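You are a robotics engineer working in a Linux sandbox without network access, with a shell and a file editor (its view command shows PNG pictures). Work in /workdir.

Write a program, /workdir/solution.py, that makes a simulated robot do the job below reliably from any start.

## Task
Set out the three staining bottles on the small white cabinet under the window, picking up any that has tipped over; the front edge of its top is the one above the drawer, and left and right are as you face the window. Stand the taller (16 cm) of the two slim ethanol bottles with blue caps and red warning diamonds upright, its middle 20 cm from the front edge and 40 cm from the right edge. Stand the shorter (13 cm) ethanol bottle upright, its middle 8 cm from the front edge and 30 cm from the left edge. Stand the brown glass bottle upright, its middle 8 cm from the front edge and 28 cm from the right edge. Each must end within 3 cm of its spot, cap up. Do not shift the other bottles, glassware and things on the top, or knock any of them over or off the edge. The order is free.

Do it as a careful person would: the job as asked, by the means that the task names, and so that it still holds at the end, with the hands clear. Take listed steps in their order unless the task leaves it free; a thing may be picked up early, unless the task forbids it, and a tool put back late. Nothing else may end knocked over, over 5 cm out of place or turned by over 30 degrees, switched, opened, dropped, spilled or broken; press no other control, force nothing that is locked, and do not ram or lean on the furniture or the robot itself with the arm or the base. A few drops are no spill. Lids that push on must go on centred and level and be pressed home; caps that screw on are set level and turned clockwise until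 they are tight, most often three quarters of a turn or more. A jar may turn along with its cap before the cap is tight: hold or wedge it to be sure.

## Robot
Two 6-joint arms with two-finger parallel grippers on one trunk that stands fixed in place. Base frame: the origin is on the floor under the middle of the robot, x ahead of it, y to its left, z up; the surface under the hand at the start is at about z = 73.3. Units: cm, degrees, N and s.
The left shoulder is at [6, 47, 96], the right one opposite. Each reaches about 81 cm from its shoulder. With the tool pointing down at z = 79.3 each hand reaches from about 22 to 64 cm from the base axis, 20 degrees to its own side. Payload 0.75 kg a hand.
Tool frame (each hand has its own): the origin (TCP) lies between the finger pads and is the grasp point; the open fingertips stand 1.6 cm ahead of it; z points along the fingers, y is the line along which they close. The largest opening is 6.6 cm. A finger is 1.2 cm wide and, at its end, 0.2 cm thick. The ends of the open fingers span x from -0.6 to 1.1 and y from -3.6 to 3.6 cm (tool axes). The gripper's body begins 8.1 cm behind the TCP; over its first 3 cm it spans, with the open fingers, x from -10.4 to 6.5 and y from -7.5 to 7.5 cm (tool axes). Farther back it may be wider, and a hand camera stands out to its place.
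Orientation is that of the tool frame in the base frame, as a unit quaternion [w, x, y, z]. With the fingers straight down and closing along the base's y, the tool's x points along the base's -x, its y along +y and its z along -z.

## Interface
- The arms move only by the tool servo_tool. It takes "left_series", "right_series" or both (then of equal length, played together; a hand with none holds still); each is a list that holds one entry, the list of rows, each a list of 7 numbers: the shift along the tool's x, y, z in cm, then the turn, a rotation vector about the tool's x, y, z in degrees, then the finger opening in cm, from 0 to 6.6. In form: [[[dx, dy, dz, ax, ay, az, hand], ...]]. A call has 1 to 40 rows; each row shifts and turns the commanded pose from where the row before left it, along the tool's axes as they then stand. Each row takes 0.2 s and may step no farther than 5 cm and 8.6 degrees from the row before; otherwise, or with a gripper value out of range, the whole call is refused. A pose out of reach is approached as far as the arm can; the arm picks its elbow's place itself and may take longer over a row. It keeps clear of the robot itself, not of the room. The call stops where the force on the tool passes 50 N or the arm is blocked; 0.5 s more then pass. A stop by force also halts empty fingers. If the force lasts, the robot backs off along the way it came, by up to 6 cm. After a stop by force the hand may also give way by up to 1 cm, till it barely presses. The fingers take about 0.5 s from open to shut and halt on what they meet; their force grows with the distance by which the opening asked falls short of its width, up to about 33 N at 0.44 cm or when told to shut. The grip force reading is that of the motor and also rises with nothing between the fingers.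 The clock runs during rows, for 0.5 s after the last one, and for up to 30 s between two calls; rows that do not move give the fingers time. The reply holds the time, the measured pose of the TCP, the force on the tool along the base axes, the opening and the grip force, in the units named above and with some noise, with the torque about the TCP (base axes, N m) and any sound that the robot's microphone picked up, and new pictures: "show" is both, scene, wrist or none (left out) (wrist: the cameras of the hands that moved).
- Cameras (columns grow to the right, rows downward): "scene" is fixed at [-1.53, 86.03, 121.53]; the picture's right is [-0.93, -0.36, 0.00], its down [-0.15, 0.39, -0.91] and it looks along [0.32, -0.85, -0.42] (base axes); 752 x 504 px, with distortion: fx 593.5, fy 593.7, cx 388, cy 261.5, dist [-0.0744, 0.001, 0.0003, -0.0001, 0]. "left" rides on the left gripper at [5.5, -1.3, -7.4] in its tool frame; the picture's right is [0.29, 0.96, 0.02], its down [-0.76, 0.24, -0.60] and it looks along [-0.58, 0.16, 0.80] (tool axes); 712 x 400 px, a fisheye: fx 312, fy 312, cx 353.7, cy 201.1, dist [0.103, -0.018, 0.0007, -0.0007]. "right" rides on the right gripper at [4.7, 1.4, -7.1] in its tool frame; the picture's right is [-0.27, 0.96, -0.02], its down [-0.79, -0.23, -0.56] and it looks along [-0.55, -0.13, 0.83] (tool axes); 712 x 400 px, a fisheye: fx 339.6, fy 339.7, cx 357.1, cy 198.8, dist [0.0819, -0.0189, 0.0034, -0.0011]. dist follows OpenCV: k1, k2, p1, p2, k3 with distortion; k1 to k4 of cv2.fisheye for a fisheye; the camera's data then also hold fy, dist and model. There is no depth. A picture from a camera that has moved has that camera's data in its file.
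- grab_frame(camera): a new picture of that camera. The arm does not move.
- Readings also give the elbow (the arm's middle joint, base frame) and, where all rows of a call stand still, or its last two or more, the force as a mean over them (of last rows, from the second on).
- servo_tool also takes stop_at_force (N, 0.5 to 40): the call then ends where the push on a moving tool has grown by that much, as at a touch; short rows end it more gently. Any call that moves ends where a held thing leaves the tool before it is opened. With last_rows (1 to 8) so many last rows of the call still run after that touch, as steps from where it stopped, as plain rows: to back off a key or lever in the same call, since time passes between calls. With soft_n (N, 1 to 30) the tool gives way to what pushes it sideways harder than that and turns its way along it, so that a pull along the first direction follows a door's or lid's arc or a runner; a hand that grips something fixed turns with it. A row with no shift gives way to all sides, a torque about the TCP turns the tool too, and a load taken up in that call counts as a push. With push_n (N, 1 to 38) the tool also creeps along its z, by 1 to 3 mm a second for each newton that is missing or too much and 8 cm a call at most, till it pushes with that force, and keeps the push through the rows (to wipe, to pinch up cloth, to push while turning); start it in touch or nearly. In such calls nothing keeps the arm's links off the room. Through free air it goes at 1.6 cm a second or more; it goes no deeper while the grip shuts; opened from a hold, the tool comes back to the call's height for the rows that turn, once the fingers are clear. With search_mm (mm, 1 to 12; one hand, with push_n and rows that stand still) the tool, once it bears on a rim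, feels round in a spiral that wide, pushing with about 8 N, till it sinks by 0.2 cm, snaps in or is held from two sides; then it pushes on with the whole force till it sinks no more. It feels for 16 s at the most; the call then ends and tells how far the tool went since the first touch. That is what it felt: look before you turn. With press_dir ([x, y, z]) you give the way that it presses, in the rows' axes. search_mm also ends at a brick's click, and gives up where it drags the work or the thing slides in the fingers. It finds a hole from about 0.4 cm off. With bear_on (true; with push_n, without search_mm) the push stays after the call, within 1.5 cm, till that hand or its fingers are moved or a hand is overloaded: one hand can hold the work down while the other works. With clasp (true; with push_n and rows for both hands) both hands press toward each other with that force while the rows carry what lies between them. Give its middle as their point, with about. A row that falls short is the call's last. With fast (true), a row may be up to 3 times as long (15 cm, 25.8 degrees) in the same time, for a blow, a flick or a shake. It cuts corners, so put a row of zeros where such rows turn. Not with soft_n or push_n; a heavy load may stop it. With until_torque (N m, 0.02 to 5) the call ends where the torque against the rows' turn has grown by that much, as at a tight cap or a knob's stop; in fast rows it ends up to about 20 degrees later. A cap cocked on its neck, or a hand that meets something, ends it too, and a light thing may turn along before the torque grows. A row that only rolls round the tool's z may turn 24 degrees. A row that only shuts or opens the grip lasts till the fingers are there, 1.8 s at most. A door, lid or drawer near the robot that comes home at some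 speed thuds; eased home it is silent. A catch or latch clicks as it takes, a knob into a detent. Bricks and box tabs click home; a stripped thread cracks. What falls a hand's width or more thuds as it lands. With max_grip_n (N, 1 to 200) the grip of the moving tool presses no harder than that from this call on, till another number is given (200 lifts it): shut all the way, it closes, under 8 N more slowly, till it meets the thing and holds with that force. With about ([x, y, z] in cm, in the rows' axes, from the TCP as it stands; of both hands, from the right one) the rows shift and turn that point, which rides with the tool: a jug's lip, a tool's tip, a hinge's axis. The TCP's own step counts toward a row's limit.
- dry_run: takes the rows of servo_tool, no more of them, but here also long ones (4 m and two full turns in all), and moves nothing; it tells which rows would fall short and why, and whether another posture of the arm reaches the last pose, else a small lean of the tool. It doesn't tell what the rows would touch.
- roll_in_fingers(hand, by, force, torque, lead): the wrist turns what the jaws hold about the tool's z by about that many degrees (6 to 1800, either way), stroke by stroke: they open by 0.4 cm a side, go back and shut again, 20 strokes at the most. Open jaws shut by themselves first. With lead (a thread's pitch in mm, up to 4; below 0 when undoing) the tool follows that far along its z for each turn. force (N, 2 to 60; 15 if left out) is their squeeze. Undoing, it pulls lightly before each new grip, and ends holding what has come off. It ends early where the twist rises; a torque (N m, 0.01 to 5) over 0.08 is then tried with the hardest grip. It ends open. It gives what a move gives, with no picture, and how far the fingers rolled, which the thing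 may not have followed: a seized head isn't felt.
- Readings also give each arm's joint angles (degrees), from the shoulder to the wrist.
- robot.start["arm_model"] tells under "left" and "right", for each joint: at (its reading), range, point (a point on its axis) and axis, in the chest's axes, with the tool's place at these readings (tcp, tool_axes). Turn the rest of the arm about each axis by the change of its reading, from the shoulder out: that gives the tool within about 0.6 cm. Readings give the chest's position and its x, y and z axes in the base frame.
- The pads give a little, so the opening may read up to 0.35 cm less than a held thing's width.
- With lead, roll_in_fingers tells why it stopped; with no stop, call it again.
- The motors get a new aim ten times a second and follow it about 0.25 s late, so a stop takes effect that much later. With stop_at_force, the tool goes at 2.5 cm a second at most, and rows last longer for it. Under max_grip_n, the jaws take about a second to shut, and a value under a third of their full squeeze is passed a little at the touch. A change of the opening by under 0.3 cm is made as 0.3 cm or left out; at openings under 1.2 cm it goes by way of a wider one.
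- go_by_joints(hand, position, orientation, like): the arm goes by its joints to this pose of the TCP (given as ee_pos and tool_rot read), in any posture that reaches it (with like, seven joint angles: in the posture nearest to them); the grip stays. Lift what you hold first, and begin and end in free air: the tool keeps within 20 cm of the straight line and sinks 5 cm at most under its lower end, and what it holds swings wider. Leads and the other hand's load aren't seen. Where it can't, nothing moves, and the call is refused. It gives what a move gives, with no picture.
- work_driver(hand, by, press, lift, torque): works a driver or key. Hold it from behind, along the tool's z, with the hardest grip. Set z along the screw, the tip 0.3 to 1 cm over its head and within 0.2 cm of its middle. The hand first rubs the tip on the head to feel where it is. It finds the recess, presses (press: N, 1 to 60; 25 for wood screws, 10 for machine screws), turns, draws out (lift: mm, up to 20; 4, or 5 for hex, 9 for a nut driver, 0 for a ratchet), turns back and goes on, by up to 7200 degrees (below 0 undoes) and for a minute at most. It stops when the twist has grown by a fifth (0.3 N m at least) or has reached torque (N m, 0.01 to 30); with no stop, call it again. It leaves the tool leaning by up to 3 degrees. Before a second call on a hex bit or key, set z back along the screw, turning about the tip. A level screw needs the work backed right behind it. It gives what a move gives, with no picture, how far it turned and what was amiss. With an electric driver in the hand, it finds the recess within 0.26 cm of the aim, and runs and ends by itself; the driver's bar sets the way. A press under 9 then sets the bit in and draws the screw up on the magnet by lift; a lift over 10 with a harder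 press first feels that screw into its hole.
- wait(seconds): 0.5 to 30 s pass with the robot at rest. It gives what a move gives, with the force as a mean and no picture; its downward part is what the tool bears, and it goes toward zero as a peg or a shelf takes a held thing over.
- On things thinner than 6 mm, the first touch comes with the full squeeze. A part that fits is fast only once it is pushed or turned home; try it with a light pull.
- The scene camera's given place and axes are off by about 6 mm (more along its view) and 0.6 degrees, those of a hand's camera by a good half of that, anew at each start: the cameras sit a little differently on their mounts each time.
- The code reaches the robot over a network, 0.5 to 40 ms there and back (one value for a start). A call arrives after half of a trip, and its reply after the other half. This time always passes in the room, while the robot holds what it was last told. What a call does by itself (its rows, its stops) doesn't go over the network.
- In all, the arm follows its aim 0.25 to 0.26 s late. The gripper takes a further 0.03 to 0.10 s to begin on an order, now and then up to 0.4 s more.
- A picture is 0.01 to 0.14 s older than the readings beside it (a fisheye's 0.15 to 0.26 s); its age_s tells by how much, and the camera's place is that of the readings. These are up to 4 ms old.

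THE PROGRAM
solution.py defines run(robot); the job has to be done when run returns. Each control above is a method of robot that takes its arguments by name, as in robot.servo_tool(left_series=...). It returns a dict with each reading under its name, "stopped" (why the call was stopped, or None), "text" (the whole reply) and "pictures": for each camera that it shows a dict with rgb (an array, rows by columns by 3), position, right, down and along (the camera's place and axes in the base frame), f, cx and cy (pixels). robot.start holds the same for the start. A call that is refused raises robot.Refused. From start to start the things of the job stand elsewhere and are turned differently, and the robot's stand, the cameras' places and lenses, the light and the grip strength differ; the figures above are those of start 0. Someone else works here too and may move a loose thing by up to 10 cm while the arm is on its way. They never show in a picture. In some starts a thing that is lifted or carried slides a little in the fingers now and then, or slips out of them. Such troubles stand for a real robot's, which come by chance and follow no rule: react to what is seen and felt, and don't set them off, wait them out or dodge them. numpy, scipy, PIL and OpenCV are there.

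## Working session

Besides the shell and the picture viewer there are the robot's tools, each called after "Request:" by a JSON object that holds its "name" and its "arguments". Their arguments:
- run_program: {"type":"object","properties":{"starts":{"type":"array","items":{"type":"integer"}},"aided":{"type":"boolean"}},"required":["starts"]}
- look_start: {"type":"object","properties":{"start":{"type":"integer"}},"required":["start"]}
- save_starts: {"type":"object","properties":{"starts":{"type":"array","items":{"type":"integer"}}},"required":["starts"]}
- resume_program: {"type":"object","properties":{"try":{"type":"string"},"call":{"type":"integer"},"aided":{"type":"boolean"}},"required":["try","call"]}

Start 0 reads:
clock: 0.0
left_ee_pos: [33.37, 11.81, 102.26]
left_tool_rot: [-0.005, 0.001, 1.0, 0.005]
left_wrist_force: [-0.4, 0.9, -0.7]
left_ft_torque: [-0.04, -0.03, -0.01]
left_width: 6.59
left_finger_force: 0.0
left_joint angles: [52.1, 17.9, 0.0, 73.1, 0.1, 89.9, 52.0]
left_elbow: [15.19, 35.29, 122.69]
right_ee_pos: [32.76, -13.35, 101.28]
right_tool_rot: [-0.004, -0.001, 1.0, -0.006]
right_wrist_force: [0.3, 0.8, -0.5]
right_ft_torque: [0.07, -0.02, 0.02]
right_width: 6.59
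right_finger_force: 0.1
right_joint angles: [51.5, 14.8, 0.0, 79.5, 0.0, 86.6, 51.4]
right_elbow: [14.31, -36.49, 123.51]
chest position: [-0.01, -0.0, 96.01]
chest axes: [[1.0, -0.0003, 0.0], [0.0003, 1.0, 0.0], [0.0, 0.0, 1.0]]
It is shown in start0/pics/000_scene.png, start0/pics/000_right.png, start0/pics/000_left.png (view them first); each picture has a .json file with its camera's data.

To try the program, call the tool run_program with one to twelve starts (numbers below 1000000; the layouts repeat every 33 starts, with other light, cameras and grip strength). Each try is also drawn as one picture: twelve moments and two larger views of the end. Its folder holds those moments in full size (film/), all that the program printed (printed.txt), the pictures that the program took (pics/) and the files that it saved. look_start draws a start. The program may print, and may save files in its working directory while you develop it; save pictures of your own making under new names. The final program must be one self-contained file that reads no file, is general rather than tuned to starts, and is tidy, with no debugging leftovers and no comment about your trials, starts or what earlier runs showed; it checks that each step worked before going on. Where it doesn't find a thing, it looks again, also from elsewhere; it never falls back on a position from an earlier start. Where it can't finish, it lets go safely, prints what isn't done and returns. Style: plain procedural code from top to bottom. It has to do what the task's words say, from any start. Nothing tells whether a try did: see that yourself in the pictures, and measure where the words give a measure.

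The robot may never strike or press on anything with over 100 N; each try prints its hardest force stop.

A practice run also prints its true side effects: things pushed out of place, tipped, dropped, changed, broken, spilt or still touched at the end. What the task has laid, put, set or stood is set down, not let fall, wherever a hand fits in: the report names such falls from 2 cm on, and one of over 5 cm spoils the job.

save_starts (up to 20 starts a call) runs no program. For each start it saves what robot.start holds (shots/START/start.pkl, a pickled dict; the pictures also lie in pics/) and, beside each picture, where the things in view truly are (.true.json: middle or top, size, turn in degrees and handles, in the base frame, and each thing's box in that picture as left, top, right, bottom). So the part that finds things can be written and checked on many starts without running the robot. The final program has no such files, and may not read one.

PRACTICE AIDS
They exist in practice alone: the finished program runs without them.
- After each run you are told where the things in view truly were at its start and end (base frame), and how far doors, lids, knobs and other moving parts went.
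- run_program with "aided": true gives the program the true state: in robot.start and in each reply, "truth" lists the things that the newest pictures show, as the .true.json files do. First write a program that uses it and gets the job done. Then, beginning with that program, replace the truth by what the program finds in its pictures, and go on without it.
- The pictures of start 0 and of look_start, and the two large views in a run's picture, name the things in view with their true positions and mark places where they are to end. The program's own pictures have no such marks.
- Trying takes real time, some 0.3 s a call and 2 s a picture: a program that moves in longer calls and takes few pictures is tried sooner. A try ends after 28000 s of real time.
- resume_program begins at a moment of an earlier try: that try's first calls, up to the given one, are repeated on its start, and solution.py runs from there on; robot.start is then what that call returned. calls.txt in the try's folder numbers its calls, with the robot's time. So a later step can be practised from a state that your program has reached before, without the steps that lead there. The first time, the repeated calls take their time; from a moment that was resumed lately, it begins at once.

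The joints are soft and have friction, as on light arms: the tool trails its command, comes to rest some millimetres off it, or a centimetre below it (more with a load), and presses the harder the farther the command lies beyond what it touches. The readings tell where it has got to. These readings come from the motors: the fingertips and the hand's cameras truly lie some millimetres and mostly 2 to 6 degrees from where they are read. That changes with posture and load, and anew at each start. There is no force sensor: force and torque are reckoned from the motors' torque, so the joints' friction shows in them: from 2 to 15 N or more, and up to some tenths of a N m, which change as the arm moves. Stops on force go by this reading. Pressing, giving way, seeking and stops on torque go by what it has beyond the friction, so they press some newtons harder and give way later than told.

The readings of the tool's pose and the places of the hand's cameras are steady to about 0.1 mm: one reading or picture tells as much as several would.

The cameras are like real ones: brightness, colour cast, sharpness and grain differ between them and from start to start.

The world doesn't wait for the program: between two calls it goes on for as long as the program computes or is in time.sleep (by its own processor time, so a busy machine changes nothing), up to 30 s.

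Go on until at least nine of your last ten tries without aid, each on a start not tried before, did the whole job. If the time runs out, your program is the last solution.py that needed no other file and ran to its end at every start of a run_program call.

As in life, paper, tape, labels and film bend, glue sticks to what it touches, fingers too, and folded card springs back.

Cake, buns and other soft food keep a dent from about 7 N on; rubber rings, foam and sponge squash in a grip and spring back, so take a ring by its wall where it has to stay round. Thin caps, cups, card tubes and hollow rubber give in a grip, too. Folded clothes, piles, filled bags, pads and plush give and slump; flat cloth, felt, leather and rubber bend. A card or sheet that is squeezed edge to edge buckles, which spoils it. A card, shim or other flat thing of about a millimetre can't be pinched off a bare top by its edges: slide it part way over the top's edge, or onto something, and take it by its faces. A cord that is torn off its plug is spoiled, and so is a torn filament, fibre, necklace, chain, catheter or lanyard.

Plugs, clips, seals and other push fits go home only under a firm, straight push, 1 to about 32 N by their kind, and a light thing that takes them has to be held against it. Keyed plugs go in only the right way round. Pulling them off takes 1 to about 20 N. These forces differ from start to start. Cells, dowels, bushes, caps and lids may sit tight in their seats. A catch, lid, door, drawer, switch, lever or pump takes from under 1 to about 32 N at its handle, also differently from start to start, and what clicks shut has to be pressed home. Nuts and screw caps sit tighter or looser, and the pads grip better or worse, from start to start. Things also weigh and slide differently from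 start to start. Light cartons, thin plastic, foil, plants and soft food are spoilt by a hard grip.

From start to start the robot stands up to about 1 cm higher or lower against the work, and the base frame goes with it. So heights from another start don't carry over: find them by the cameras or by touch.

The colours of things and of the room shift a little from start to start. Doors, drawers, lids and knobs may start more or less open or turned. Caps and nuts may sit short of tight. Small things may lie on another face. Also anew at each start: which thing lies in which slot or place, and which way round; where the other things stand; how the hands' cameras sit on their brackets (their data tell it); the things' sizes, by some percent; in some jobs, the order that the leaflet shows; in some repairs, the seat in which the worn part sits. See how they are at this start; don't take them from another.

```bash
cd /workdir; ls -laR . | head -50; for f in start0/pics/*.json; do echo $f; cat $f; echo; done; nproc; free -g; python3 -c "import cv2, scipy, numpy; print(cv2.__version__, scipy.__version__, numpy.__version__)"; pip list 2>/dev/null
```

```text
.:
total 16
drwxr-xr-x  4 agent agent 4096 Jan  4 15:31 .
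drwxr-xr-x 22 root  root  4096 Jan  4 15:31 ..
drwxr-xr-x  2 agent agent 4096 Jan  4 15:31 pics
drwxr-xr-x  3 agent agent 4096 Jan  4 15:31 start0

./pics:
total 8
drwxr-xr-x 2 agent agent 4096 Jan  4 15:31 .
drwxr-xr-x 4 agent agent 4096 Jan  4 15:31 ..

./start0:
total 12
drwxr-xr-x 3 agent agent 4096 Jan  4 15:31 .
drwxr-xr-x 4 agent agent 4096 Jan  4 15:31 ..
drwxr-xr-x 2 agent agent 4096 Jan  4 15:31 pics

./start0/pics:
total 1208
drwxr-xr-x 2 agent agent   4096 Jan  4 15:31 .
drwxr-xr-x 3 agent agent   4096 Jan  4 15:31 ..
-rw-r--r-- 1 agent agent    269 Jan  1  1970 000_left.json
-rw-r--r-- 1 agent agent 356491 Jan  1  1970 000_left.png
-rw-r--r-- 1 agent agent    273 Jan  1  1970 000_right.json
-rw-r--r-- 1 agent agent 317338 Jan  1  1970 000_right.png
-rw-r--r-- 1 agent agent    274 Jan  1  1970 000_scene.json
-rw-r--r-- 1 agent agent 534051 Jan  1  1970 000_scene.png
start0/pics/000_left.json
{"position": [28.01, 10.36, 109.62], "right": [-0.2875, 0.9578, -0.005], "down": [0.7695, 0.2341, 0.5943], "along": [0.5703, 0.167, -0.8043], "f": 312.0, "cx": 353.7, "cy": 201.1, "fy": 312.0, "dist": [0.103, -0.018, 0.0007, -0.0007], "model": "fisheye", "age_s": 0.18}
start0/pics/000_right.json
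{"position": [28.15, -11.89, 108.42], "right": [0.2654, 0.9641, 0.0088], "down": [0.7988, -0.2249, 0.558], "along": [0.5399, -0.141, -0.8298], "f": 339.6, "cx": 357.1, "cy": 198.8, "fy": 339.7, "dist": [0.0819, -0.0189, 0.0034, -0.0011], "model": "fisheye", "age_s": 0.183}
start0/pics/000_scene.json
{"position": [-1.53, 86.03, 121.53], "right": [-0.9348, -0.3552, 0.0], "down": [-0.1476, 0.3886, -0.9095], "along": [0.323, -0.8502, -0.4157], "f": 593.5, "cx": 388.0, "cy": 261.5, "fy": 593.7, "dist": [-0.0744, 0.001, 0.0003, -0.0001, 0], "model": "radial", "age_s": 0.041}
2
               total        used        free      shared  buff/cache   available
Mem:               3           0           3           0           0           3
Swap:              0           0           0
4.12.0 1.16.1 2.3.5
```

View /workdir/start0/pics/000_scene.png

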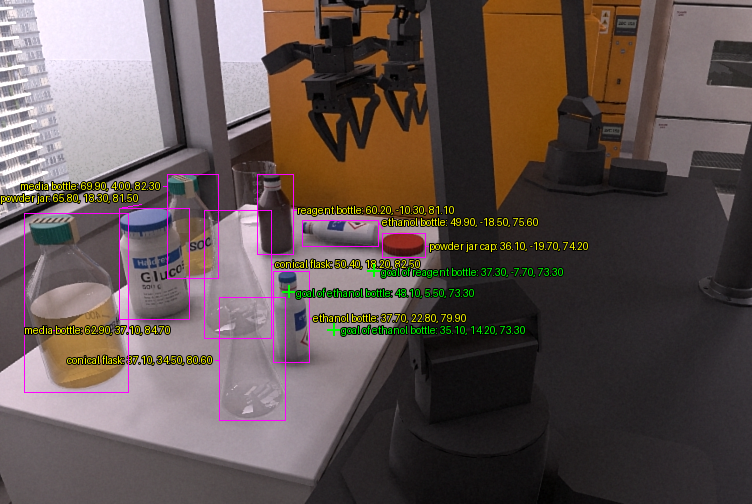

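View /workdir/start0/pics/000_right.png

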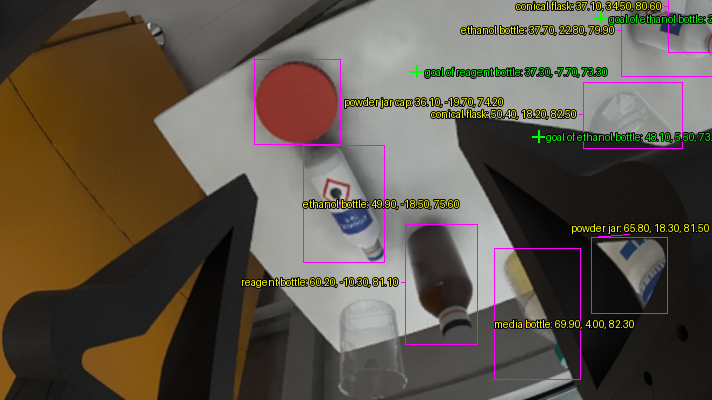

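View /workdir/start0/pics/000_left.png

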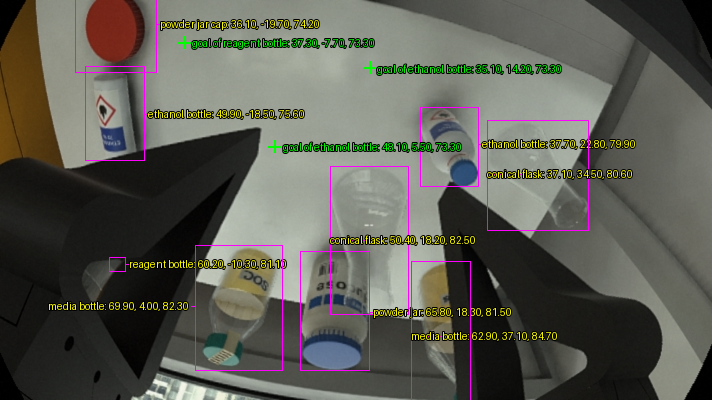

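Request:
{"name": "save_starts", "arguments": {"starts": [0,1,2,3,4,5,6,7,8,9,10,11,12,13,14,15,16,17,18,19]}}

```text
shots/0: start.pkl, pics/000_scene.true.json, pics/000_right.true.json, pics/000_left.true.json
shots/1: start.pkl, pics/000_scene.true.json, pics/000_right.true.json, pics/000_left.true.json
shots/2: start.pkl, pics/000_scene.true.json, pics/000_right.true.json, pics/000_left.true.json
shots/3: start.pkl, pics/000_scene.true.json, pics/000_right.true.json, pics/000_left.true.json
shots/4: start.pkl, pics/000_scene.true.json, pics/000_right.true.json, pics/000_left.true.json
shots/5: start.pkl, pics/000_scene.true.json, pics/000_right.true.json, pics/000_left.true.json
shots/6: start.pkl, pics/000_scene.true.json, pics/000_right.true.json, pics/000_left.true.json
shots/7: start.pkl, pics/000_scene.true.json, pics/000_right.true.json, pics/000_left.true.json
start 8: the simulator could not run this start; take another
shots/9: start.pkl, pics/000_scene.true.json, pics/000_right.true.json, pics/000_left.true.json
shots/10: start.pkl, pics/000_scene.true.json, pics/000_right.true.json, pics/000_left.true.json
shots/11: start.pkl, pics/000_scene.true.json, pics/000_right.true.json, pics/000_left.true.json
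shots/12: start.pkl, pics/000_scene.true.json, pics/000_right.true.json, pics/000_left.true.json
shots/13: start.pkl, pics/000_scene.true.json, pics/000_right.true.json, pics/000_left.true.json
shots/14: start.pkl, pics/000_scene.true.json, pics/000_right.true.json, pics/000_left.true.json
shots/15: start.pkl, pics/000_scene.true.json, pics/000_right.true.json, pics/000_left.true.json
shots/16: start.pkl, pics/000_scene.true.json, pics/000_right.true.json, pics/000_left.true.json
shots/17: start.pkl, pics/000_scene.true.json, pics/000_right.true.json, pics/000_left.true.json
shots/18: start.pkl, pics/000_scene.true.json, pics/000_right.true.json, pics/000_left.true.json
shots/19: start.pkl, pics/000_scene.true.json, pics/000_right.true.json, pics/000_left.true.json
```

Request:
{"name": "save_starts", "arguments": {"starts": [20,21,22,23,24,25,26,27,28,29,30,31,32]}}

```text
shots/20: start.pkl, pics/000_scene.true.json, pics/000_right.true.json, pics/000_left.true.json
shots/21: start.pkl, pics/000_scene.true.json, pics/000_right.true.json, pics/000_left.true.json
shots/22: start.pkl, pics/000_scene.true.json, pics/000_right.true.json, pics/000_left.true.json
shots/23: start.pkl, pics/000_scene.true.json, pics/000_right.true.json, pics/000_left.true.json
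shots/24: start.pkl, pics/000_scene.true.json, pics/000_right.true.json, pics/000_left.true.json
shots/25: start.pkl, pics/000_scene.true.json, pics/000_right.true.json, pics/000_left.true.json
shots/26: start.pkl, pics/000_scene.true.json, pics/000_right.true.json, pics/000_left.true.json
shots/27: start.pkl, pics/000_scene.true.json, pics/000_right.true.json, pics/000_left.true.json
shots/28: start.pkl, pics/000_scene.true.json, pics/000_right.true.json, pics/000_left.true.json
shots/29: start.pkl, pics/000_scene.true.json, pics/000_right.true.json, pics/000_left.true.json
shots/30: start.pkl, pics/000_scene.true.json, pics/000_right.true.json, pics/000_left.true.json
shots/31: start.pkl, pics/000_scene.true.json, pics/000_right.true.json, pics/000_left.true.json
shots/32: start.pkl, pics/000_scene.true.json, pics/000_right.true.json, pics/000_left.true.json
```

```bash
cd /workdir; ls -R shots/0; cat shots/0/pics/000_scene.true.json; python3 -c "
import pickle
d=pickle.load(open('shots/0/start.pkl','rb'))
for k,v in d.items():
    if k=='pictures':
        for c,p in v.items():
            print(c,{kk:(vv if kk!='rgb' else vv.shape) for kk,vv in p.items()})
    else: print(k,repr(v))
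"; python3 --version; python3 -c "
import pkgutil
print(sorted(m.name for m in pkgutil.iter_modules() if 'site' in str(m.module_finder) or 'dist' in str(m.module_finder)))"; which gcc g++ cc clang
```

```text
shots/0:
pics
start.pkl

shots/0/pics:
000_left.json
000_left.png
000_left.true.json
000_right.json
000_right.png
000_right.true.json
000_scene.json
000_scene.png
000_scene.true.json
{"time_s": 0.0, "things": [{"name": "ethanol bottle", "centre": [49.9, -18.5, 75.6], "size": [4.4, 4.4, 16.1], "yaw": -84.0, "tilt": 90, "foot_top_z": [73.3, 77.8], "box": [302, 220, 378, 246]}, {"name": "window cabinet top", "top": [53.0, 6.0, 73.3], "size": [76.0, 46.0], "yaw": -84.0}, {"name": "ethanol bottle", "centre": [37.7, 22.8, 79.9], "size": [4.4, 4.4, 13.1], "yaw": -72.0, "tilt": 0, "foot_top_z": [73.3, 86.4], "box": [273, 271, 309, 362]}, {"name": "reagent bottle", "centre": [60.2, -10.3, 81.1], "size": [6.6, 6.6, 15.5], "yaw": 64.0, "tilt": 0, "foot_top_z": [73.3, 88.8], "box": [257, 174, 293, 254]}, {"name": "powder jar cap", "centre": [36.1, -19.7, 74.2], "size": [8.5, 8.5, 1.8], "yaw": -39.0, "tilt": 0, "foot_top_z": [73.3, 75.1], "box": [382, 233, 425, 257]}, {"name": "conical flask", "centre": [50.4, 18.2, 82.5], "size": [10.5, 10.5, 18.3], "yaw": -56.0, "tilt": 0, "foot_top_z": [73.3, 91.6], "box": [204, 210, 271, 338]}, {"name": "conical flask", "centre": [37.1, 34.5, 80.6], "size": [8.4, 8.4, 14.5], "yaw": -84.0, "tilt": 0, "foot_top_z": [73.3, 87.9], "box": [219, 297, 285, 420]}, {"name": "powder jar", "centre": [65.8, 18.3, 81.5], "size": [9.3, 9.3, 16.2], "yaw": -99.0, "tilt": 0, "foot_top_z": [73.3, 89.6], "box": [119, 208, 189, 319]}, {"name": "media bottle", "centre": [69.9, 4.0, 82.3], "size": [8.6, 8.6, 18.0], "yaw": -115.0, "tilt": 0, "foot_top_z": [73.3,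 91.3], "box": [167, 174, 218, 278]}, {"name": "media bottle", "centre": [62.9, 37.1, 84.7], "size": [10.8, 10.8, 22.6], "yaw": -64.0, "tilt": 0, "foot_top_z": [73.3, 96.0], "box": [24, 213, 128, 392]}]}stopped None
text 'clock: 0.0\nleft_ee_pos: [33.37, 11.81, 102.26]\nleft_tool_rot: [-0.005, 0.001, 1.0, 0.005]\nleft_wrist_force: [-0.4, 0.9, -0.7]\nleft_ft_torque: [-0.04, -0.03, -0.01]\nleft_width: 6.59\nleft_finger_force: 0.0\nleft_joint angles: [52.1, 17.9, 0.0, 73.1, 0.1, 89.9, 52.0]\nleft_elbow: [15.19, 35.29, 122.69]\nright_ee_pos: [32.76, -13.35, 101.28]\nright_tool_rot: [-0.004, -0.001, 1.0, -0.006]\nright_wrist_force: [0.3, 0.8, -0.5]\nright_ft_torque: [0.07, -0.02, 0.02]\nright_width: 6.59\nright_finger_force: 0.1\nright_joint angles: [51.5, 14.8, 0.0, 79.5, 0.0, 86.6, 51.4]\nright_elbow: [14.31, -36.49, 123.51]\nchest position: [-0.01, -0.0, 96.01]\nchest axes: [[1.0, -0.0003, 0.0], [0.0003, 1.0, 0.0], [0.0, 0.0, 1.0]]'
clock 0.0
left_ee_pos [33.37, 11.81, 102.26]
left_tool_rot [-0.005, 0.001, 1.0, 0.005]
left_wrist_force [-0.4, 0.9, -0.7]
left_ft_torque [-0.04, -0.03, -0.01]
left_width 6.59
left_finger_force 0.0
left_joint angles [52.1, 17.9, 0.0, 73.1, 0.1, 89.9, 52.0]
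left_elbow [15.19, 35.29, 122.69]
right_ee_pos [32.76, -13.35, 101.28]
right_tool_rot [-0.004, -0.001, 1.0, -0.006]
right_wrist_force [0.3, 0.8, -0.5]
right_ft_torque [0.07, -0.02, 0.02]
right_width 6.59
right_finger_force 0.1
right_joint angles [51.5, 14.8, 0.0, 79.5, 0.0, 86.6, 51.4]
right_elbow [14.31, -36.49, 123.51]
chest position [-0.01, -0.0, 96.01]
chest axes [[1.0, -0.0003, 0.0], [0.0003, 1.0, 0.0], [0.0, 0.0, 1.0]]
scene {'position': array([ -1.53,  86.03, 121.53]), 'right': array([-0.9348, -0.3552,  0.    ]), 'down': array([-0.1476,  0.3886, -0.9095]), 'along': array([ 0.323 , -0.8502, -0.4157]), 'f': 593.5, 'cx': 388.0, 'cy': 261.5, 'fy': 593.7, 'dist': array([-0.0744,  0.001 ,  0.0003, -0.0001,  0.    ]), 'model': 'radial', 'age_s': 0.041, 'rgb': (504, 752, 3)}
right {'position': array([ 28.15, -11.89, 108.42]), 'right': array([0.2654, 0.9641, 0.0088]), 'down': array([ 0.7988, -0.2249,  0.558 ]), 'along': array([ 0.5399, -0.141 , -0.8298]), 'f': 339.6, 'cx': 357.1, 'cy': 198.8, 'fy': 339.7, 'dist': array([ 0.0819, -0.0189,  0.0034, -0.0011]), 'model': 'fisheye', 'age_s': 0.183, 'rgb': (400, 712, 3)}
left {'position': array([ 28.01,  10.36, 109.62]), 'right': array([-0.2875,  0.9578, -0.005 ]), 'down': array([0.7695, 0.2341, 0.5943]), 'along': array([ 0.5703,  0.167 , -0.8043]), 'f': 312.0, 'cx': 353.7, 'cy': 201.1, 'fy': 312.0, 'dist': array([ 0.103 , -0.018 ,  0.0007, -0.0007]), 'model': 'fisheye', 'age_s': 0.18, 'rgb': (400, 712, 3)}
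arm_model {'left': {'at': [52.06, 17.87, 0.01, 73.05, 0.12, 89.92, 51.97], 'range': [[-175.0, 175.0], [-104.0, 70.0], [0.0, 0.0], [2.0, 178.0], [-175.0, 175.0], [-105.0, 126.0], [-175.0, 175.0]], 'point': [[6.0, 47.0, -4.81], [6.0, 47.0, 0.0], [6.0, 47.0, 0.0], [15.15, 35.27, 26.72], [27.44, 19.5, 26.4], [33.59, 11.61, 26.24], [33.47, 11.72, 15.76]], 'axis': [[0.0, 0.0, -1.0], [0.7887, 0.6148, 0.0], [0.0, 0.0, 0.0], [0.7887, 0.6148, 0.0], [-0.6147, 0.7886, 0.0162], [0.7887, 0.6148, -0.0021], [0.0107, -0.0103, 0.9999]], 'slides': [False, False, False, False, False, False, False], 'tcp': [33.38, 11.82, 6.27], 'tool_axes': [[-1.0, 0.0008, 0.01], [0.0009, 0.9999, 0.0103], [-0.0099, 0.0103, -0.9999]]}, 'right': {'at': [51.52, 14.76, 0.0, 79.54, -0.02, 86.6, 51.37], 'range': [[-175.0, 175.0], [-104.0, 70.0], [0.0, 0.0], [2.0, 178.0], [-175.0, 175.0], [-105.0, 126.0], [-175.0, 175.0]], 'point': [[6.0, -47.0, -4.8], [6.0, -47.0, 0.0], [6.0, -47.0, 0.0], [14.34, -36.51, 27.49], [26.75, -20.9, 25.99], [32.96, -13.09, 25.24], [32.86, -13.22, 14.77]], 'axis': [[0.0, 0.0, 1.0], [-0.7828, 0.6223, 0.0], [0.0, 0.0, 0.0], [-0.7828, 0.6223, 0.0], [0.6205, 0.7806, -0.075], [-0.7828, 0.6223, -0.0003], [-0.0095, -0.0125, -0.9999]], 'slides': [False, False, False, False, False, False, False], 'tcp': [32.77, -13.34, 5.27], 'tool_axes': [[-1.0, -0.0018, 0.0088], [-0.0019, 0.9999, -0.0125], [-0.0088, -0.0125, -0.9999]]}}
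Python 3.13.15
['OpenGL', 'PIL', 'absl', 'etils', 'fsspec', 'glfw', 'importlib_resources', 'mujoco', 'numpy', 'scipy', 'typing_extensions', 'zipp']which: no gcc in (/usr/local/sbin:/usr/local/bin:/usr/sbin:/usr/bin:/sbin:/bin)
which: no g++ in (/usr/local/sbin:/usr/local/bin:/usr/sbin:/usr/bin:/sbin:/bin)
which: no cc in (/usr/local/sbin:/usr/local/bin:/usr/sbin:/usr/bin:/sbin:/bin)
which: no clang in (/usr/local/sbin:/usr/local/bin:/usr/sbin:/usr/bin:/sbin:/bin)
```

```bash
cd /workdir; mkdir -p dev view; cat > dev/common.py <<'EOF'
import json, pickle, glob, os
import numpy as np, cv2
def starts():
    return sorted(int(os.path.basename(p)) for p in glob.glob('/workdir/shots/*') if os.path.exists(p+'/start.pkl'))
def load(s):
    return pickle.load(open(f'/workdir/shots/{s}/start.pkl','rb'))
def truth(s):
    out=[]
    for c in ('scene','left','right'):
        for t in json.load(open(f'/workdir/shots/{s}/pics/000_{c}.true.json'))['things']:
            t={k:v for k,v in t.items() if k!='box'}
            if t not in out: out.append(t)
    return out
EOF
cd dev; python3 -c "
from common import *
for s in starts():
    T=truth(s)
    top=[t for t in T if 'top' in t]
    print(s,[(t['name'],t['top'],t['size'],t['yaw']) for t in top])
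    for t in T:
        if 'top' in t: continue
        print('    ',t['name'],t['centre'],t['size'],t['yaw'],t['tilt'], {k:v for k,v in t.items() if k not in ('name','centre','size','yaw','tilt','foot_top_z')} or '')
" > /tmp/all.txt; grep -E "^[0-9]|ethanol|reagent" /tmp/all.txt | sed 's/ bottle//; s/window cabinet top//' 
```

```text
0 [('', [53.0, 6.0, 73.3], [76.0, 46.0], -84.0)]
     ethanol [49.9, -18.5, 75.6] [4.4, 4.4, 16.1] -84.0 90 
     ethanol [37.7, 22.8, 79.9] [4.4, 4.4, 13.1] -72.0 0 
     reagent [60.2, -10.3, 81.1] [6.6, 6.6, 15.5] 64.0 0 
1 [('', [53.7, 3.1, 72.8], [76.0, 46.0], -90.0)]
     ethanol [48.2, -21.7, 74.8] [4.2, 4.2, 15.4] -84.0 90 
     ethanol [36.8, 23.0, 79.0] [4.2, 4.2, 12.5] 101.0 0 
     reagent [58.5, -14.3, 80.8] [6.3, 6.3, 16.2] 125.0 0 
2 [('', [56.2, 7.7, 72.2], [76.0, 46.0], -84.0)]
     ethanol [54.2, -21.5, 74.6] [4.7, 4.7, 17.1] 89.0 90 
     ethanol [41.3, 25.1, 79.2] [4.7, 4.7, 13.9] -96.0 0 
     reagent [61.6, -4.4, 79.8] [6.2, 6.2, 15.2] -170.0 0 
3 [('', [57.7, -7.6, 73.1], [76.0, 46.0], -95.0)]
     ethanol [52.1, -32.5, 75.4] [4.6, 4.6, 16.9] -100.0 90 
     ethanol [43.6, 14.1, 80.0] [4.6, 4.6, 13.7] -90.0 0 
     reagent [60.8, -24.6, 80.3] [6.1, 6.1, 14.3] 124.0 0 
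4 []
     ethanol [40.2, -22.3, 83.4] [4.3, 4.3, 15.6] -87.0 0 
     ethanol [44.2, 19.7, 80.1] [4.3, 4.3, 12.6] 126.0 0 
     reagent [60.1, -20.9, 81.1] [6.5, 6.5, 14.6] -169.0 0 
5 [('', [57.8, -0.2, 73.7], [76.0, 46.0], -92.0)]
     ethanol [41.5, -24.1, 83.2] [4.2, 4.2, 15.3] -85.0 0 
     ethanol [45.5, 18.4, 80.0] [4.2, 4.2, 12.4] -11.0 0 
     reagent [63.9, -19.3, 81.1] [6.4, 6.4, 14.8] -91.0 0 
6 [('', [59.4, -0.3, 74.1], [76.0, 46.0], -94.0)]
     ethanol [55.7, -24.3, 76.4] [4.6, 4.6, 16.8] -94.0 90 
     ethanol [47.7, 17.1, 80.9] [4.6, 4.6, 13.7] 129.0 0 
     reagent [63.0, -15.2, 82.0] [6.7, 6.7, 15.9] 10.0 0 
7 [('', [55.0, 3.3, 73.5], [76.0, 46.0], -91.0)]
     ethanol [39.3, -19.7, 83.9] [4.7, 4.7, 17.2] -76.0 0 
     ethanol [40.9, 19.1, 80.5] [4.7, 4.7, 14.0] -34.0 0 
     reagent [58.7, -13.9, 80.8] [7.1, 7.1, 14.6] 95.0 0 
9 [('', [53.1, 0.7, 73.4], [76.0, 46.0], -93.0)]
     ethanol [45.7, -16.4, 75.6] [4.4, 4.4, 15.8] 105.0 90 
     ethanol [40.3, 21.4, 79.8] [4.4, 4.4, 12.9] -133.0 0 
     reagent [58.4, -17.0, 80.7] [6.5, 6.5, 14.6] 129.0 0 
10 [('', [56.0, 5.4, 72.5], [76.0, 46.0], -89.0)]
     ethanol [40.9, -19.4, 81.8] [4.1, 4.1, 15.0] -88.0 0 
     ethanol [41.9, 24.1, 78.6] [4.1, 4.1, 12.2] 160.0 0 
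     reagent [63.0, -10.0, 79.6] [6.2, 6.2, 14.2] -148.0 0 Traceback (most recent call last):
  File "<string>", line 9, in <module>
    print('    ',t['name'],t['centre'],t['size'],t['yaw'],t['tilt'], {k:v for k,v in t.items() if k not in ('name','centre','size','yaw','tilt','foot_top_z')} or '')
                                       ~^^^^^^^^
KeyError: 'size'
```

```bash
cd /workdir/dev; python3 -c "
from common import *
S=starts()
for k in range(0,len(S),12):
    ims=[]
    for s in S[k:k+12]:
        im=load(s)['pictures']['scene']['rgb'][:,:,::-1].copy()
        im=cv2.resize(im,(564,378),interpolation=cv2.INTER_AREA)
        cv2.putText(im,str(s),(5,25),0,0.9,(0,255,0),2)
        ims.append(im)
    while len(ims)%3: ims.append(ims[0]*0)
    cv2.imwrite(f'../view/scene{k}.jpg',np.vstack([np.hstack(ims[i:i+3]) for i in range(0,len(ims),3)]))
import collections
c=collections.defaultdict(list)
for s in S:
    for t in truth(s):
        c[t['name']].append(t['size'])
for k,v in c.items(): print(k,len(v),sorted(set(map(tuple,v))))
"
```

```text
Traceback (most recent call last):
  File "<string>", line 17, in <module>
    c[t['name']].append(t['size'])
                        ~^^^^^^^^
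KeyError: 'size'
```

View /workdir/view/scene0.jpg

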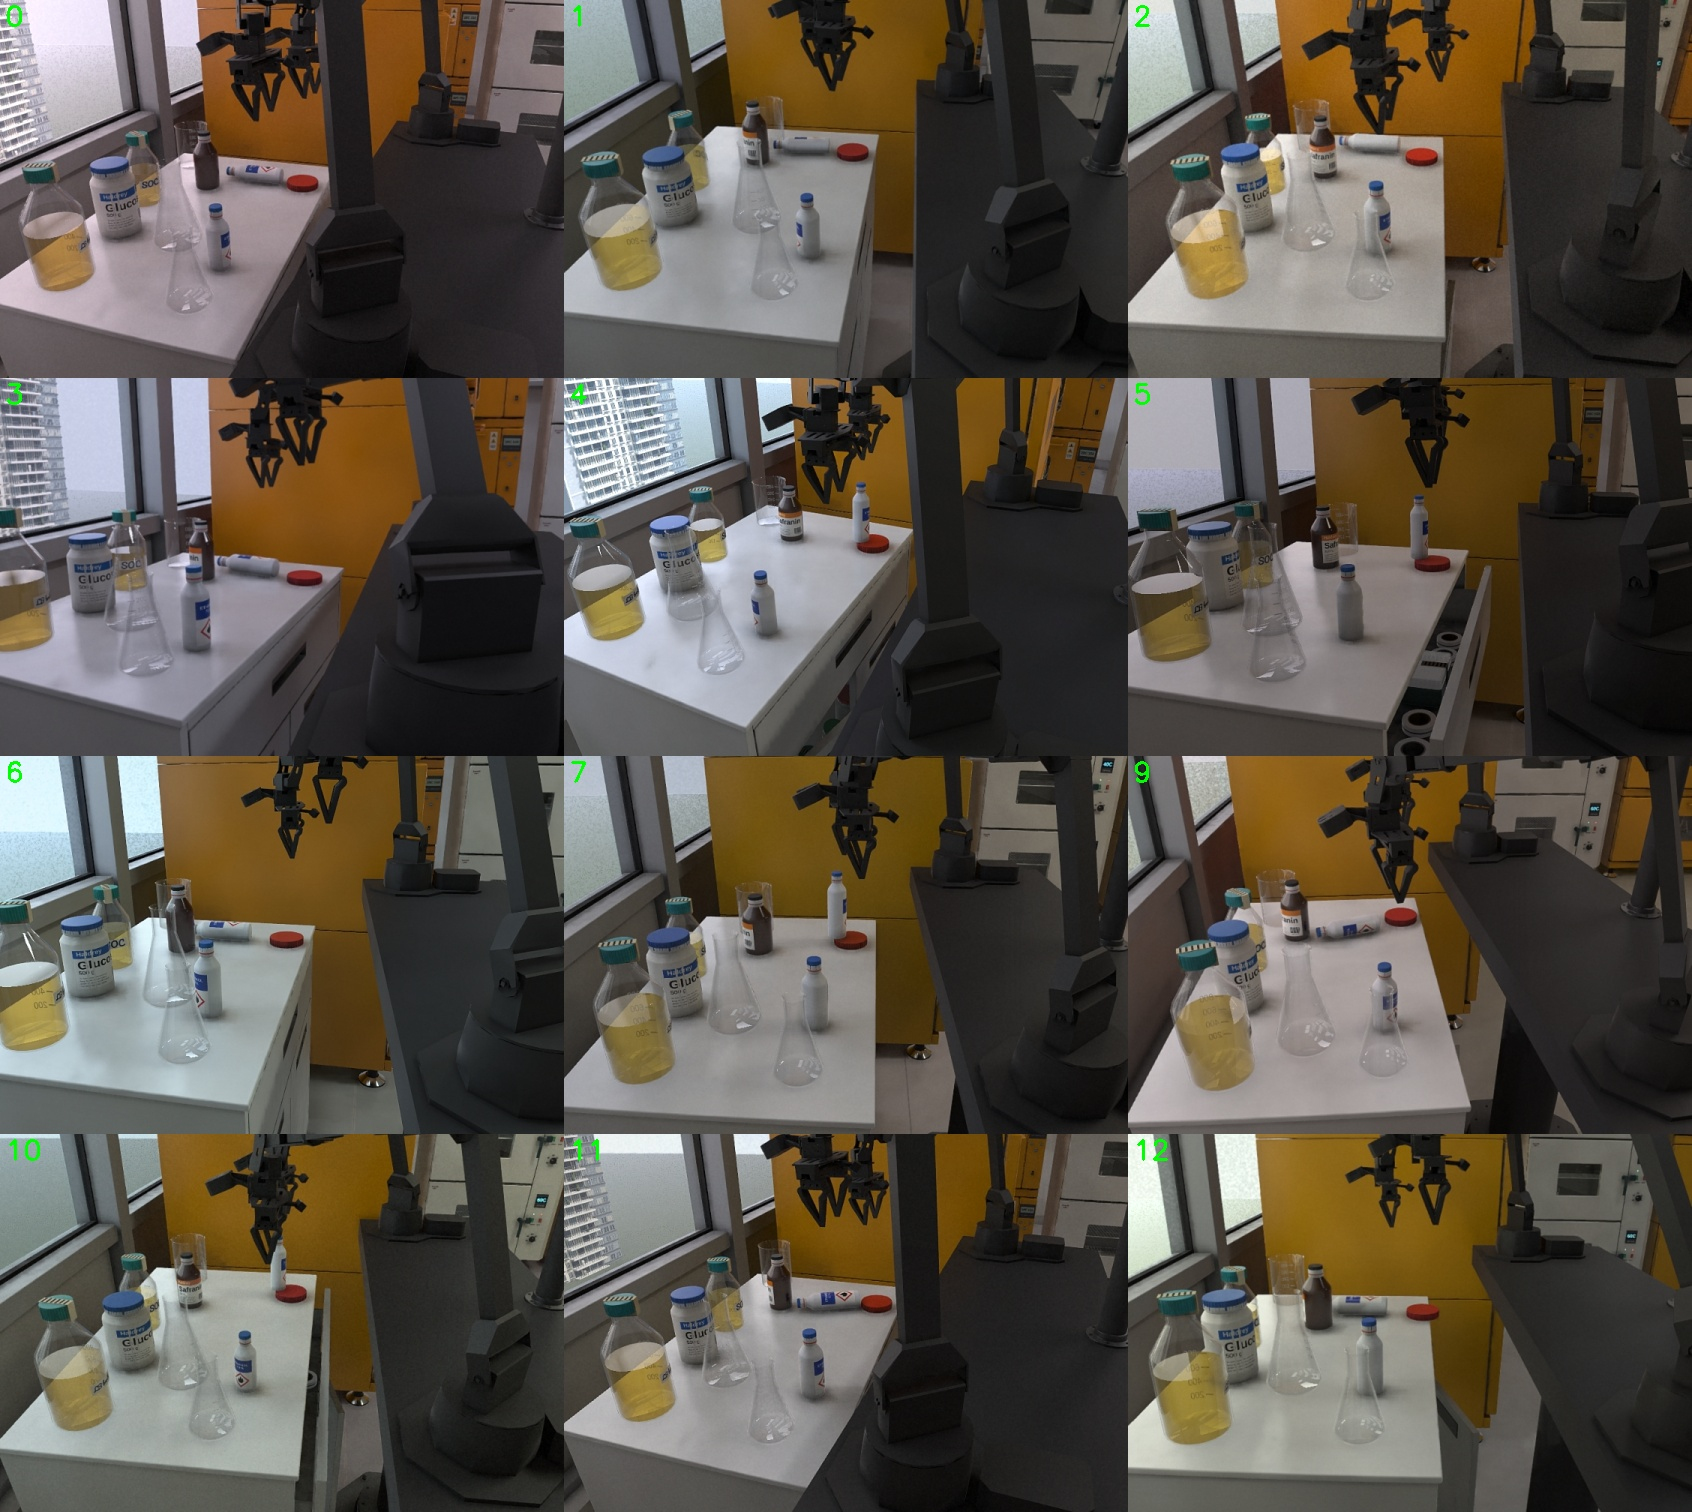

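```bash
cd /workdir/dev; cat > stats.py <<'EOF'
from common import *
import collections
c=collections.defaultdict(list)
for s in starts():
    T=truth(s)
    top=[t for t in T if 'top' in t and 'cabinet top' in t['name']]
    for t in T:
        if 'size' not in t or ('top' in t and t not in top): print('   odd',s,t)
    if not top: print(s,'no top'); continue
    top=top[0]
    a=np.radians(top['yaw']+90); R=np.array([[np.cos(a),-np.sin(a)],[np.sin(a),np.cos(a)]])
    line=f"{s:2d} {top['top']} {top['yaw']+90:.0f} |"
    seen=collections.Counter()
    for t in sorted([t for t in T if 'centre' in t and 'size' in t],key=lambda t:(t['name'],-t['size'][2])):
        p=R.T@(np.array(t['centre'][:2])-top['top'][:2])+[23,38]
        n=t['name']+str(seen[t['name']]); seen[t['name']]+=1
        c[n].append([*p,t['size'][0],t['size'][2],t.get('tilt',0),t['foot_top_z'][0]-top['top'][2]])
        if 'ethanol' in n or 'reagent' in n or 'cap' in n:
            line+=f" {n[:3]} {p[0]:.1f},{p[1]:.1f} d{t['size'][0]} h{t['size'][2]} t{t['tilt']}"+(f" y{t['yaw']:.0f}" if t['tilt'] else '')+' |'
    print(line)
np.set_printoptions(precision=1,suppress=True)
for k,v in c.items():
    v=np.array(v); print(k,len(v),v.min(0),v.max(0))
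EOF
python3 stats.py; python3 -c "
from common import *
np.set_printoptions(precision=2,suppress=True,linewidth=200)
for s in starts()[:12]:
    d=load(s); p=d['pictures']
    print(s,p['scene']['position'],p['scene']['f'],p['left']['f'],p['right']['f'],p['left']['rgb'].shape,d['left_ee_pos'],d['right_ee_pos'],d['chest position'])
"
```

```text
 0 [53.0, 6.0, 73.3] 6 | eth 17.4,14.0 d4.4 h16.1 t90 y-84 | eth 9.5,56.3 d4.4 h13.1 t0 | pow 3.5,14.2 d8.5 h1.8 t0 | rea 28.5,21.0 d6.6 h15.5 t0 |
 1 [53.7, 3.1, 72.8] 0 | eth 17.5,13.2 d4.2 h15.4 t90 y-84 | eth 6.1,57.9 d4.2 h12.5 t0 | pow 3.4,13.4 d8.5 h1.8 t0 | rea 27.8,20.6 d6.3 h16.2 t0 |
 2 [56.2, 7.7, 72.2] 6 | eth 18.0,9.2 d4.7 h17.1 t90 y89 | eth 10.0,56.9 d4.7 h13.9 t0 | pow 3.2,15.1 d8.5 h1.8 t0 | rea 27.1,25.4 d6.2 h15.2 t0 |
 3 [57.7, -7.6, 73.1] -5 | eth 19.6,12.7 d4.6 h16.9 t90 y-100 | eth 7.1,58.4 d4.6 h13.7 t0 | pow 3.3,14.6 d8.5 h1.8 t0 | rea 27.6,21.3 d6.1 h14.3 t0 |
4 no top
 5 [57.8, -0.2, 73.7] -2 | eth 7.5,13.5 d4.2 h15.3 t0 | eth 10.1,56.2 d4.2 h12.4 t0 | pow 4.1,14.8 d8.5 h1.8 t0 | rea 29.8,19.1 d6.4 h14.8 t0 |
 6 [59.4, -0.3, 74.1] -4 | eth 21.0,13.8 d4.6 h16.8 t90 y-94 | eth 10.1,54.5 d4.6 h13.7 t0 | pow 3.1,13.9 d8.5 h1.8 t0 | rea 27.6,23.4 d6.7 h15.9 t0 |
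 7 [55.0, 3.3, 73.5] -1 | eth 7.7,14.7 d4.7 h17.2 t0 | eth 8.6,53.6 d4.7 h14.0 t0 | pow 4.2,15.0 d8.5 h1.8 t0 | rea 27.0,20.9 d7.1 h14.6 t0 |
 9 [53.1, 0.7, 73.4] -3 | eth 16.5,20.5 d4.4 h15.8 t90 y105 | eth 9.1,58.0 d4.4 h12.9 t0 | pow 2.9,12.8 d8.5 h1.8 t0 | rea 29.2,20.6 d6.5 h14.6 t0 |
   odd 10 {'name': 'window cabinet drawer', 'centre': [41.2, 5.2, 56.8], 'handles': [[26.2, 5.1, 62.2]], 'moves': 'slides', 'axis': [-1.0, -0.01, 0.0], 'now': 5.09, 'shut_open': [0.0, 38.0]}
10 [56.0, 5.4, 72.5] 1 | eth 7.5,13.5 d4.1 h15.0 t0 | eth 9.2,56.9 d4.1 h12.2 t0 | pow 3.8,14.4 d8.5 h1.8 t0 | rea 29.7,22.5 d6.2 h14.2 t0 |
11 [50.7, 6.7, 72.4] 6 | eth 16.4,17.8 d4.7 h17.1 t90 y-60 | eth 6.8,55.5 d4.7 h13.9 t0 | pow 3.8,13.3 d8.5 h1.8 t0 | rea 29.7,19.7 d6.4 h15.0 t0 |
12 [59.3, -0.6, 72.3] -1 | eth 17.2,13.6 d4.7 h17.3 t90 y-91 | eth 9.5,54.5 d4.7 h14.0 t0 | pow -0.8,14.1 d8.5 h1.8 t0 | rea 25.1,22.4 d7.1 h15.4 t0 |
   odd 13 {'name': 'window cabinet drawer', 'centre': [41.4, 11.0, 58.3], 'handles': [[26.5, 9.2, 63.6]], 'moves': 'slides', 'axis': [-0.99, -0.12, 0.0], 'now': 0.0, 'shut_open': [0.0, 38.0]}
13 [51.0, 12.1, 74.0] 7 | eth 17.3,15.2 d4.4 h15.8 t90 y-77 | eth 9.0,56.0 d4.4 h12.9 t0 | pow 3.2,13.9 d8.5 h1.8 t0 | rea 28.7,21.9 d6.5 h14.2 t0 |
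14 [50.9, -4.9, 73.7] -5 | eth 18.5,12.9 d4.3 h15.5 t90 y-99 | eth 6.9,56.2 d4.3 h12.6 t0 | pow 2.5,14.6 d8.5 h1.8 t0 | rea 27.6,20.9 d6.2 h15.4 t0 |
   odd 15 {'name': 'window cabinet drawer', 'centre': [42.8, 4.3, 57.8], 'handles': [[27.7, 3.8, 63.1]], 'moves': 'slides', 'axis': [-1.0, -0.04, 0.0], 'now': 0.0, 'shut_open': [0.0, 38.0]}
15 [52.4, 4.6, 73.4] 2 | eth 16.9,12.5 d4.1 h15.1 t90 y-98 | eth 9.8,55.3 d4.1 h12.3 t0 | pow 3.1,15.2 d8.5 h1.8 t0 | rea 30.3,23.7 d6.9 h16.2 t0 |
   odd 16 {'name': 'window cabinet drawer', 'centre': [41.8, 0.1, 57.6], 'handles': [[26.8, -0.2, 62.9]], 'moves': 'slides', 'axis': [-1.0, -0.02, 0.0], 'now': 5.15, 'shut_open': [0.0, 38.0]}
16 [56.6, 0.3, 73.3] 1 | eth 17.5,14.4 d4.5 h16.3 t90 y-88 | eth 8.4,58.0 d4.5 h13.2 t0 | pow 3.5,13.6 d8.5 h1.8 t0 | rea 27.4,22.4 d6.3 h15.5 t0 |
17 [56.8, 1.0, 72.3] -3 | eth 7.1,14.4 d4.2 h15.2 t0 | eth 7.4,58.5 d4.2 h12.4 t0 | pow 4.1,13.4 d8.5 h1.8 t0 | rea 28.3,25.9 d6.5 h15.3 t0 |
18 [52.7, 2.1, 73.8] -1 | eth 16.7,13.7 d4.1 h15.0 t90 y-91 | eth 8.4,56.8 d4.1 h12.2 t0 | pow 1.8,13.9 d8.5 h1.8 t0 | rea 25.5,18.7 d7.0 h13.9 t0 |
19 [51.6, 2.3, 74.0] 3 | eth 17.9,14.0 d4.5 h16.4 t90 y-87 | eth 8.7,57.5 d4.5 h13.3 t0 | pow 2.2,14.0 d8.5 h1.8 t0 | rea 29.7,18.6 d7.0 h14.5 t0 |
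   odd 20 {'name': 'window cabinet drawer', 'centre': [45.4, -4.4, 57.0], 'handles': [[30.4, -3.2, 62.3]], 'moves': 'slides', 'axis': [-1.0, 0.08, 0.0], 'now': 0.0, 'shut_open': [0.0, 38.0]}
20 [55.0, -5.1, 72.7] -4 | eth 16.4,15.6 d4.3 h15.7 t90 y-94 | eth 5.3,56.0 d4.3 h12.7 t0 | pow 2.1,14.1 d8.5 h1.8 t0 | rea 26.8,23.4 d6.6 h14.0 t0 |
21 [56.9, 0.9, 74.0] -5 | eth 6.7,13.5 d4.1 h14.9 t0 | eth 6.6,55.5 d4.1 h12.1 t0 | pow 3.5,12.9 d8.5 h1.8 t0 | rea 27.9,22.1 d7.0 h14.2 t0 |
22 [59.8, 4.8, 73.7] 1 | eth 8.2,13.9 d4.6 h16.6 t0 | eth 9.6,53.0 d4.6 h13.5 t0 | pow 4.5,13.3 d8.5 h1.8 t0 | rea 28.2,19.7 d7.0 h15.6 t0 |
23 [59.2, 1.1, 72.7] 2 | eth 7.4,12.6 d4.7 h17.1 t0 | eth 9.5,55.3 d4.7 h13.9 t0 | pow 3.8,12.9 d8.5 h1.8 t0 | rea 26.4,23.0 d6.3 h14.0 t0 |
24 [53.4, 2.7, 73.4] 5 | eth 17.7,15.8 d4.6 h16.6 t90 y-74 | eth 7.3,54.3 d4.6 h13.5 t0 | pow 2.6,13.5 d8.5 h1.8 t0 | rea 26.8,24.2 d6.5 h14.5 t0 |
25 [55.2, 1.6, 72.3] -2 | eth 16.8,11.4 d4.5 h16.4 t90 y-97 | eth 5.8,56.3 d4.5 h13.3 t0 | pow 2.9,13.3 d8.5 h1.8 t0 | rea 27.0,20.6 d6.8 h15.9 t0 |
26 [58.5, -3.7, 73.3] 0 | eth 16.9,16.3 d4.2 h15.4 t90 y-78 | eth 10.6,56.1 d4.2 h12.5 t0 | pow 2.6,12.9 d8.5 h1.8 t0 | rea 29.1,18.6 d6.9 h15.4 t0 |
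27 [55.0, 1.5, 74.0] -3 | eth 19.1,13.9 d4.8 h17.3 t90 y-93 | eth 7.8,55.2 d4.8 h14.1 t0 | pow 3.0,14.0 d8.5 h1.8 t0 | rea 26.4,24.0 d7.0 h15.7 t0 |
28 [54.8, 3.5, 72.4] 1 | eth 17.5,17.1 d4.4 h15.8 t90 y-82 | eth 9.2,56.0 d4.4 h12.9 t0 | pow 2.2,13.8 d8.5 h1.8 t0 | rea 29.9,22.1 d6.4 h16.1 t0 |
29 [57.3, -2.0, 72.4] -7 | eth 17.6,13.0 d4.3 h15.5 t90 y-82 | eth 10.2,57.5 d4.3 h12.6 t0 | pow 3.2,12.6 d8.5 h1.8 t0 | rea 27.9,19.2 d6.7 h15.0 t0 |
30 [59.0, -0.3, 74.0] 0 | eth 17.5,12.5 d4.4 h16.0 t90 y-99 | eth 9.4,58.5 d4.4 h13.0 t0 | pow 3.3,15.3 d8.5 h1.8 t0 | rea 27.3,22.0 d6.9 h15.2 t0 |
31 [57.9, 6.0, 73.8] -1 | eth 17.6,12.4 d4.4 h16.2 t90 y-101 | eth 9.9,55.6 d4.4 h13.1 t0 | pow 2.9,14.9 d8.5 h1.8 t0 | rea 25.6,24.9 d6.5 h14.3 t0 |
32 [59.8, 3.4, 72.6] 5 | eth 18.1,15.1 d4.3 h15.6 t90 y-79 | eth 8.3,55.6 d4.3 h12.7 t0 | pow 2.1,13.2 d8.5 h1.8 t0 | rea 26.1,21.4 d6.5 h16.0 t0 |
conical flask0 31 [18.4 49.3 10.5 18.3  0.  -0.1] [26.3 61.9 10.5 18.3  0.   0. ]
conical flask1 31 [ 5.9 67.8  8.4 14.5  0.  -0.1] [16.5 73.1  8.4 14.5  0.   0. ]
ethanol bottle0 31 [ 6.7  9.2  4.1 14.9  0.  -1. ] [21.  20.5  4.8 17.3 90.   1.8]
ethanol bottle1 31 [ 5.3 53.   4.1 12.1  0.  -0.1] [10.6 58.5  4.8 14.1  0.   0. ]
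media bottle0 23 [35.7 33.7  8.6 18.   0.  -0.1] [40.2 68.2 10.8 22.6  0.   0. ]
media bottle1 13 [37.7 34.   8.6 18.   0.  -0.1] [40.  36.3  8.6 18.   0.   0. ]
powder jar0 19 [34.2 45.6  8.4 14.3  0.  -0.1] [37.1 49.8  9.7 16.6  0.   0. ]
powder jar cap0 31 [-0.8 12.6  8.5  1.8  0.  -0.1] [ 4.5 15.3  8.5  1.8  0.   0. ]
reagent bottle0 31 [25.1 18.6  6.1 13.9  0.  -0.1] [30.3 25.9  7.1 16.2  0.   0. ]
glass beaker0 27 [26.8  3.9  9.8 12.7  0.  -0.1] [39.6 12.2  9.8 12.7  0.   0. ]
tip box0 2 [  0.8  38.4  12.    6.4   0.  -19.8] [  2.8  38.4  12.    6.4   0.  -19.8]
wrapped label tape roll0 1 [ -1.4  26.6   6.4   1.8 180.  -19.8] [ -1.4  26.6   6.4   1.8 180.  -19.8]
0 [ -1.53  86.03 121.53] 593.5 312.0 339.6 (400, 712, 3) [33.37, 11.81, 102.26] [32.76, -13.35, 101.28] [-0.01, -0.0, 96.01]
1 [ 20.73  91.36 125.01] 611.9 286.1 317.6 (400, 712, 3) [33.94, 10.22, 102.69] [43.66, -23.55, 98.52] [0.02, 0.0, 95.98]
2 [ 24.43  95.99 122.84] 612.0 322.4 329.6 (400, 712, 3) [39.75, 25.86, 98.56] [34.16, -9.31, 98.19] [-0.01, 0.01, 96.01]
3 [  9.11  81.32 105.14] 643.6 326.7 293.0 (400, 712, 3) [28.64, 4.38, 104.12] [46.36, -30.59, 96.96] [0.01, -0.01, 96.0]
4 [  2.79  80.39 125.23] 601.2 309.6 307.1 (400, 712, 3) [33.54, 11.37, 100.85] [40.21, -25.84, 98.66] [0.0, -0.01, 96.0]
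5 [ 20.37  91.88 109.52] 663.1 323.7 331.1 (400, 712, 3) [32.65, 13.53, 100.24] [36.48, -20.48, 104.93] [-0.0, -0.01, 96.0]
6 [ 27.12  92.41 114.82] 641.3 297.9 319.0 (400, 712, 3) [28.17, 7.17, 108.43] [36.24, -20.73, 98.12] [0.0, 0.0, 95.99]
7 [ 31.47  94.31 123.8 ] 637.8 326.5 316.9 (400, 712, 3) [33.06, 12.93, 102.89] [37.42, -18.62, 99.67] [0.01, 0.01, 96.01]
9 [ 45.89  91.88 127.22] 639.0 294.5 291.6 (400, 712, 3) [38.2, 17.12, 98.73] [32.49, -14.15, 101.76] [0.0, -0.0, 96.0]
10 [ 27.08  94.01 126.12] 605.4 288.8 331.0 (400, 712, 3) [38.76, 15.71, 97.75] [39.18, -14.46, 97.17] [-0.0, 0.01, 95.99]
11 [ -1.9   86.15 124.6 ] 589.7 303.4 301.6 (400, 712, 3) [32.65, 13.87, 105.93] [36.66, -20.06, 97.6] [-0.01, 0.0, 96.01]
12 [ 40.05  93.33 115.18] 635.0 324.8 296.4 (400, 712, 3) [34.72, 7.21, 103.37] [43.69, -33.35, 95.95] [-0.0, -0.0, 96.0]
```

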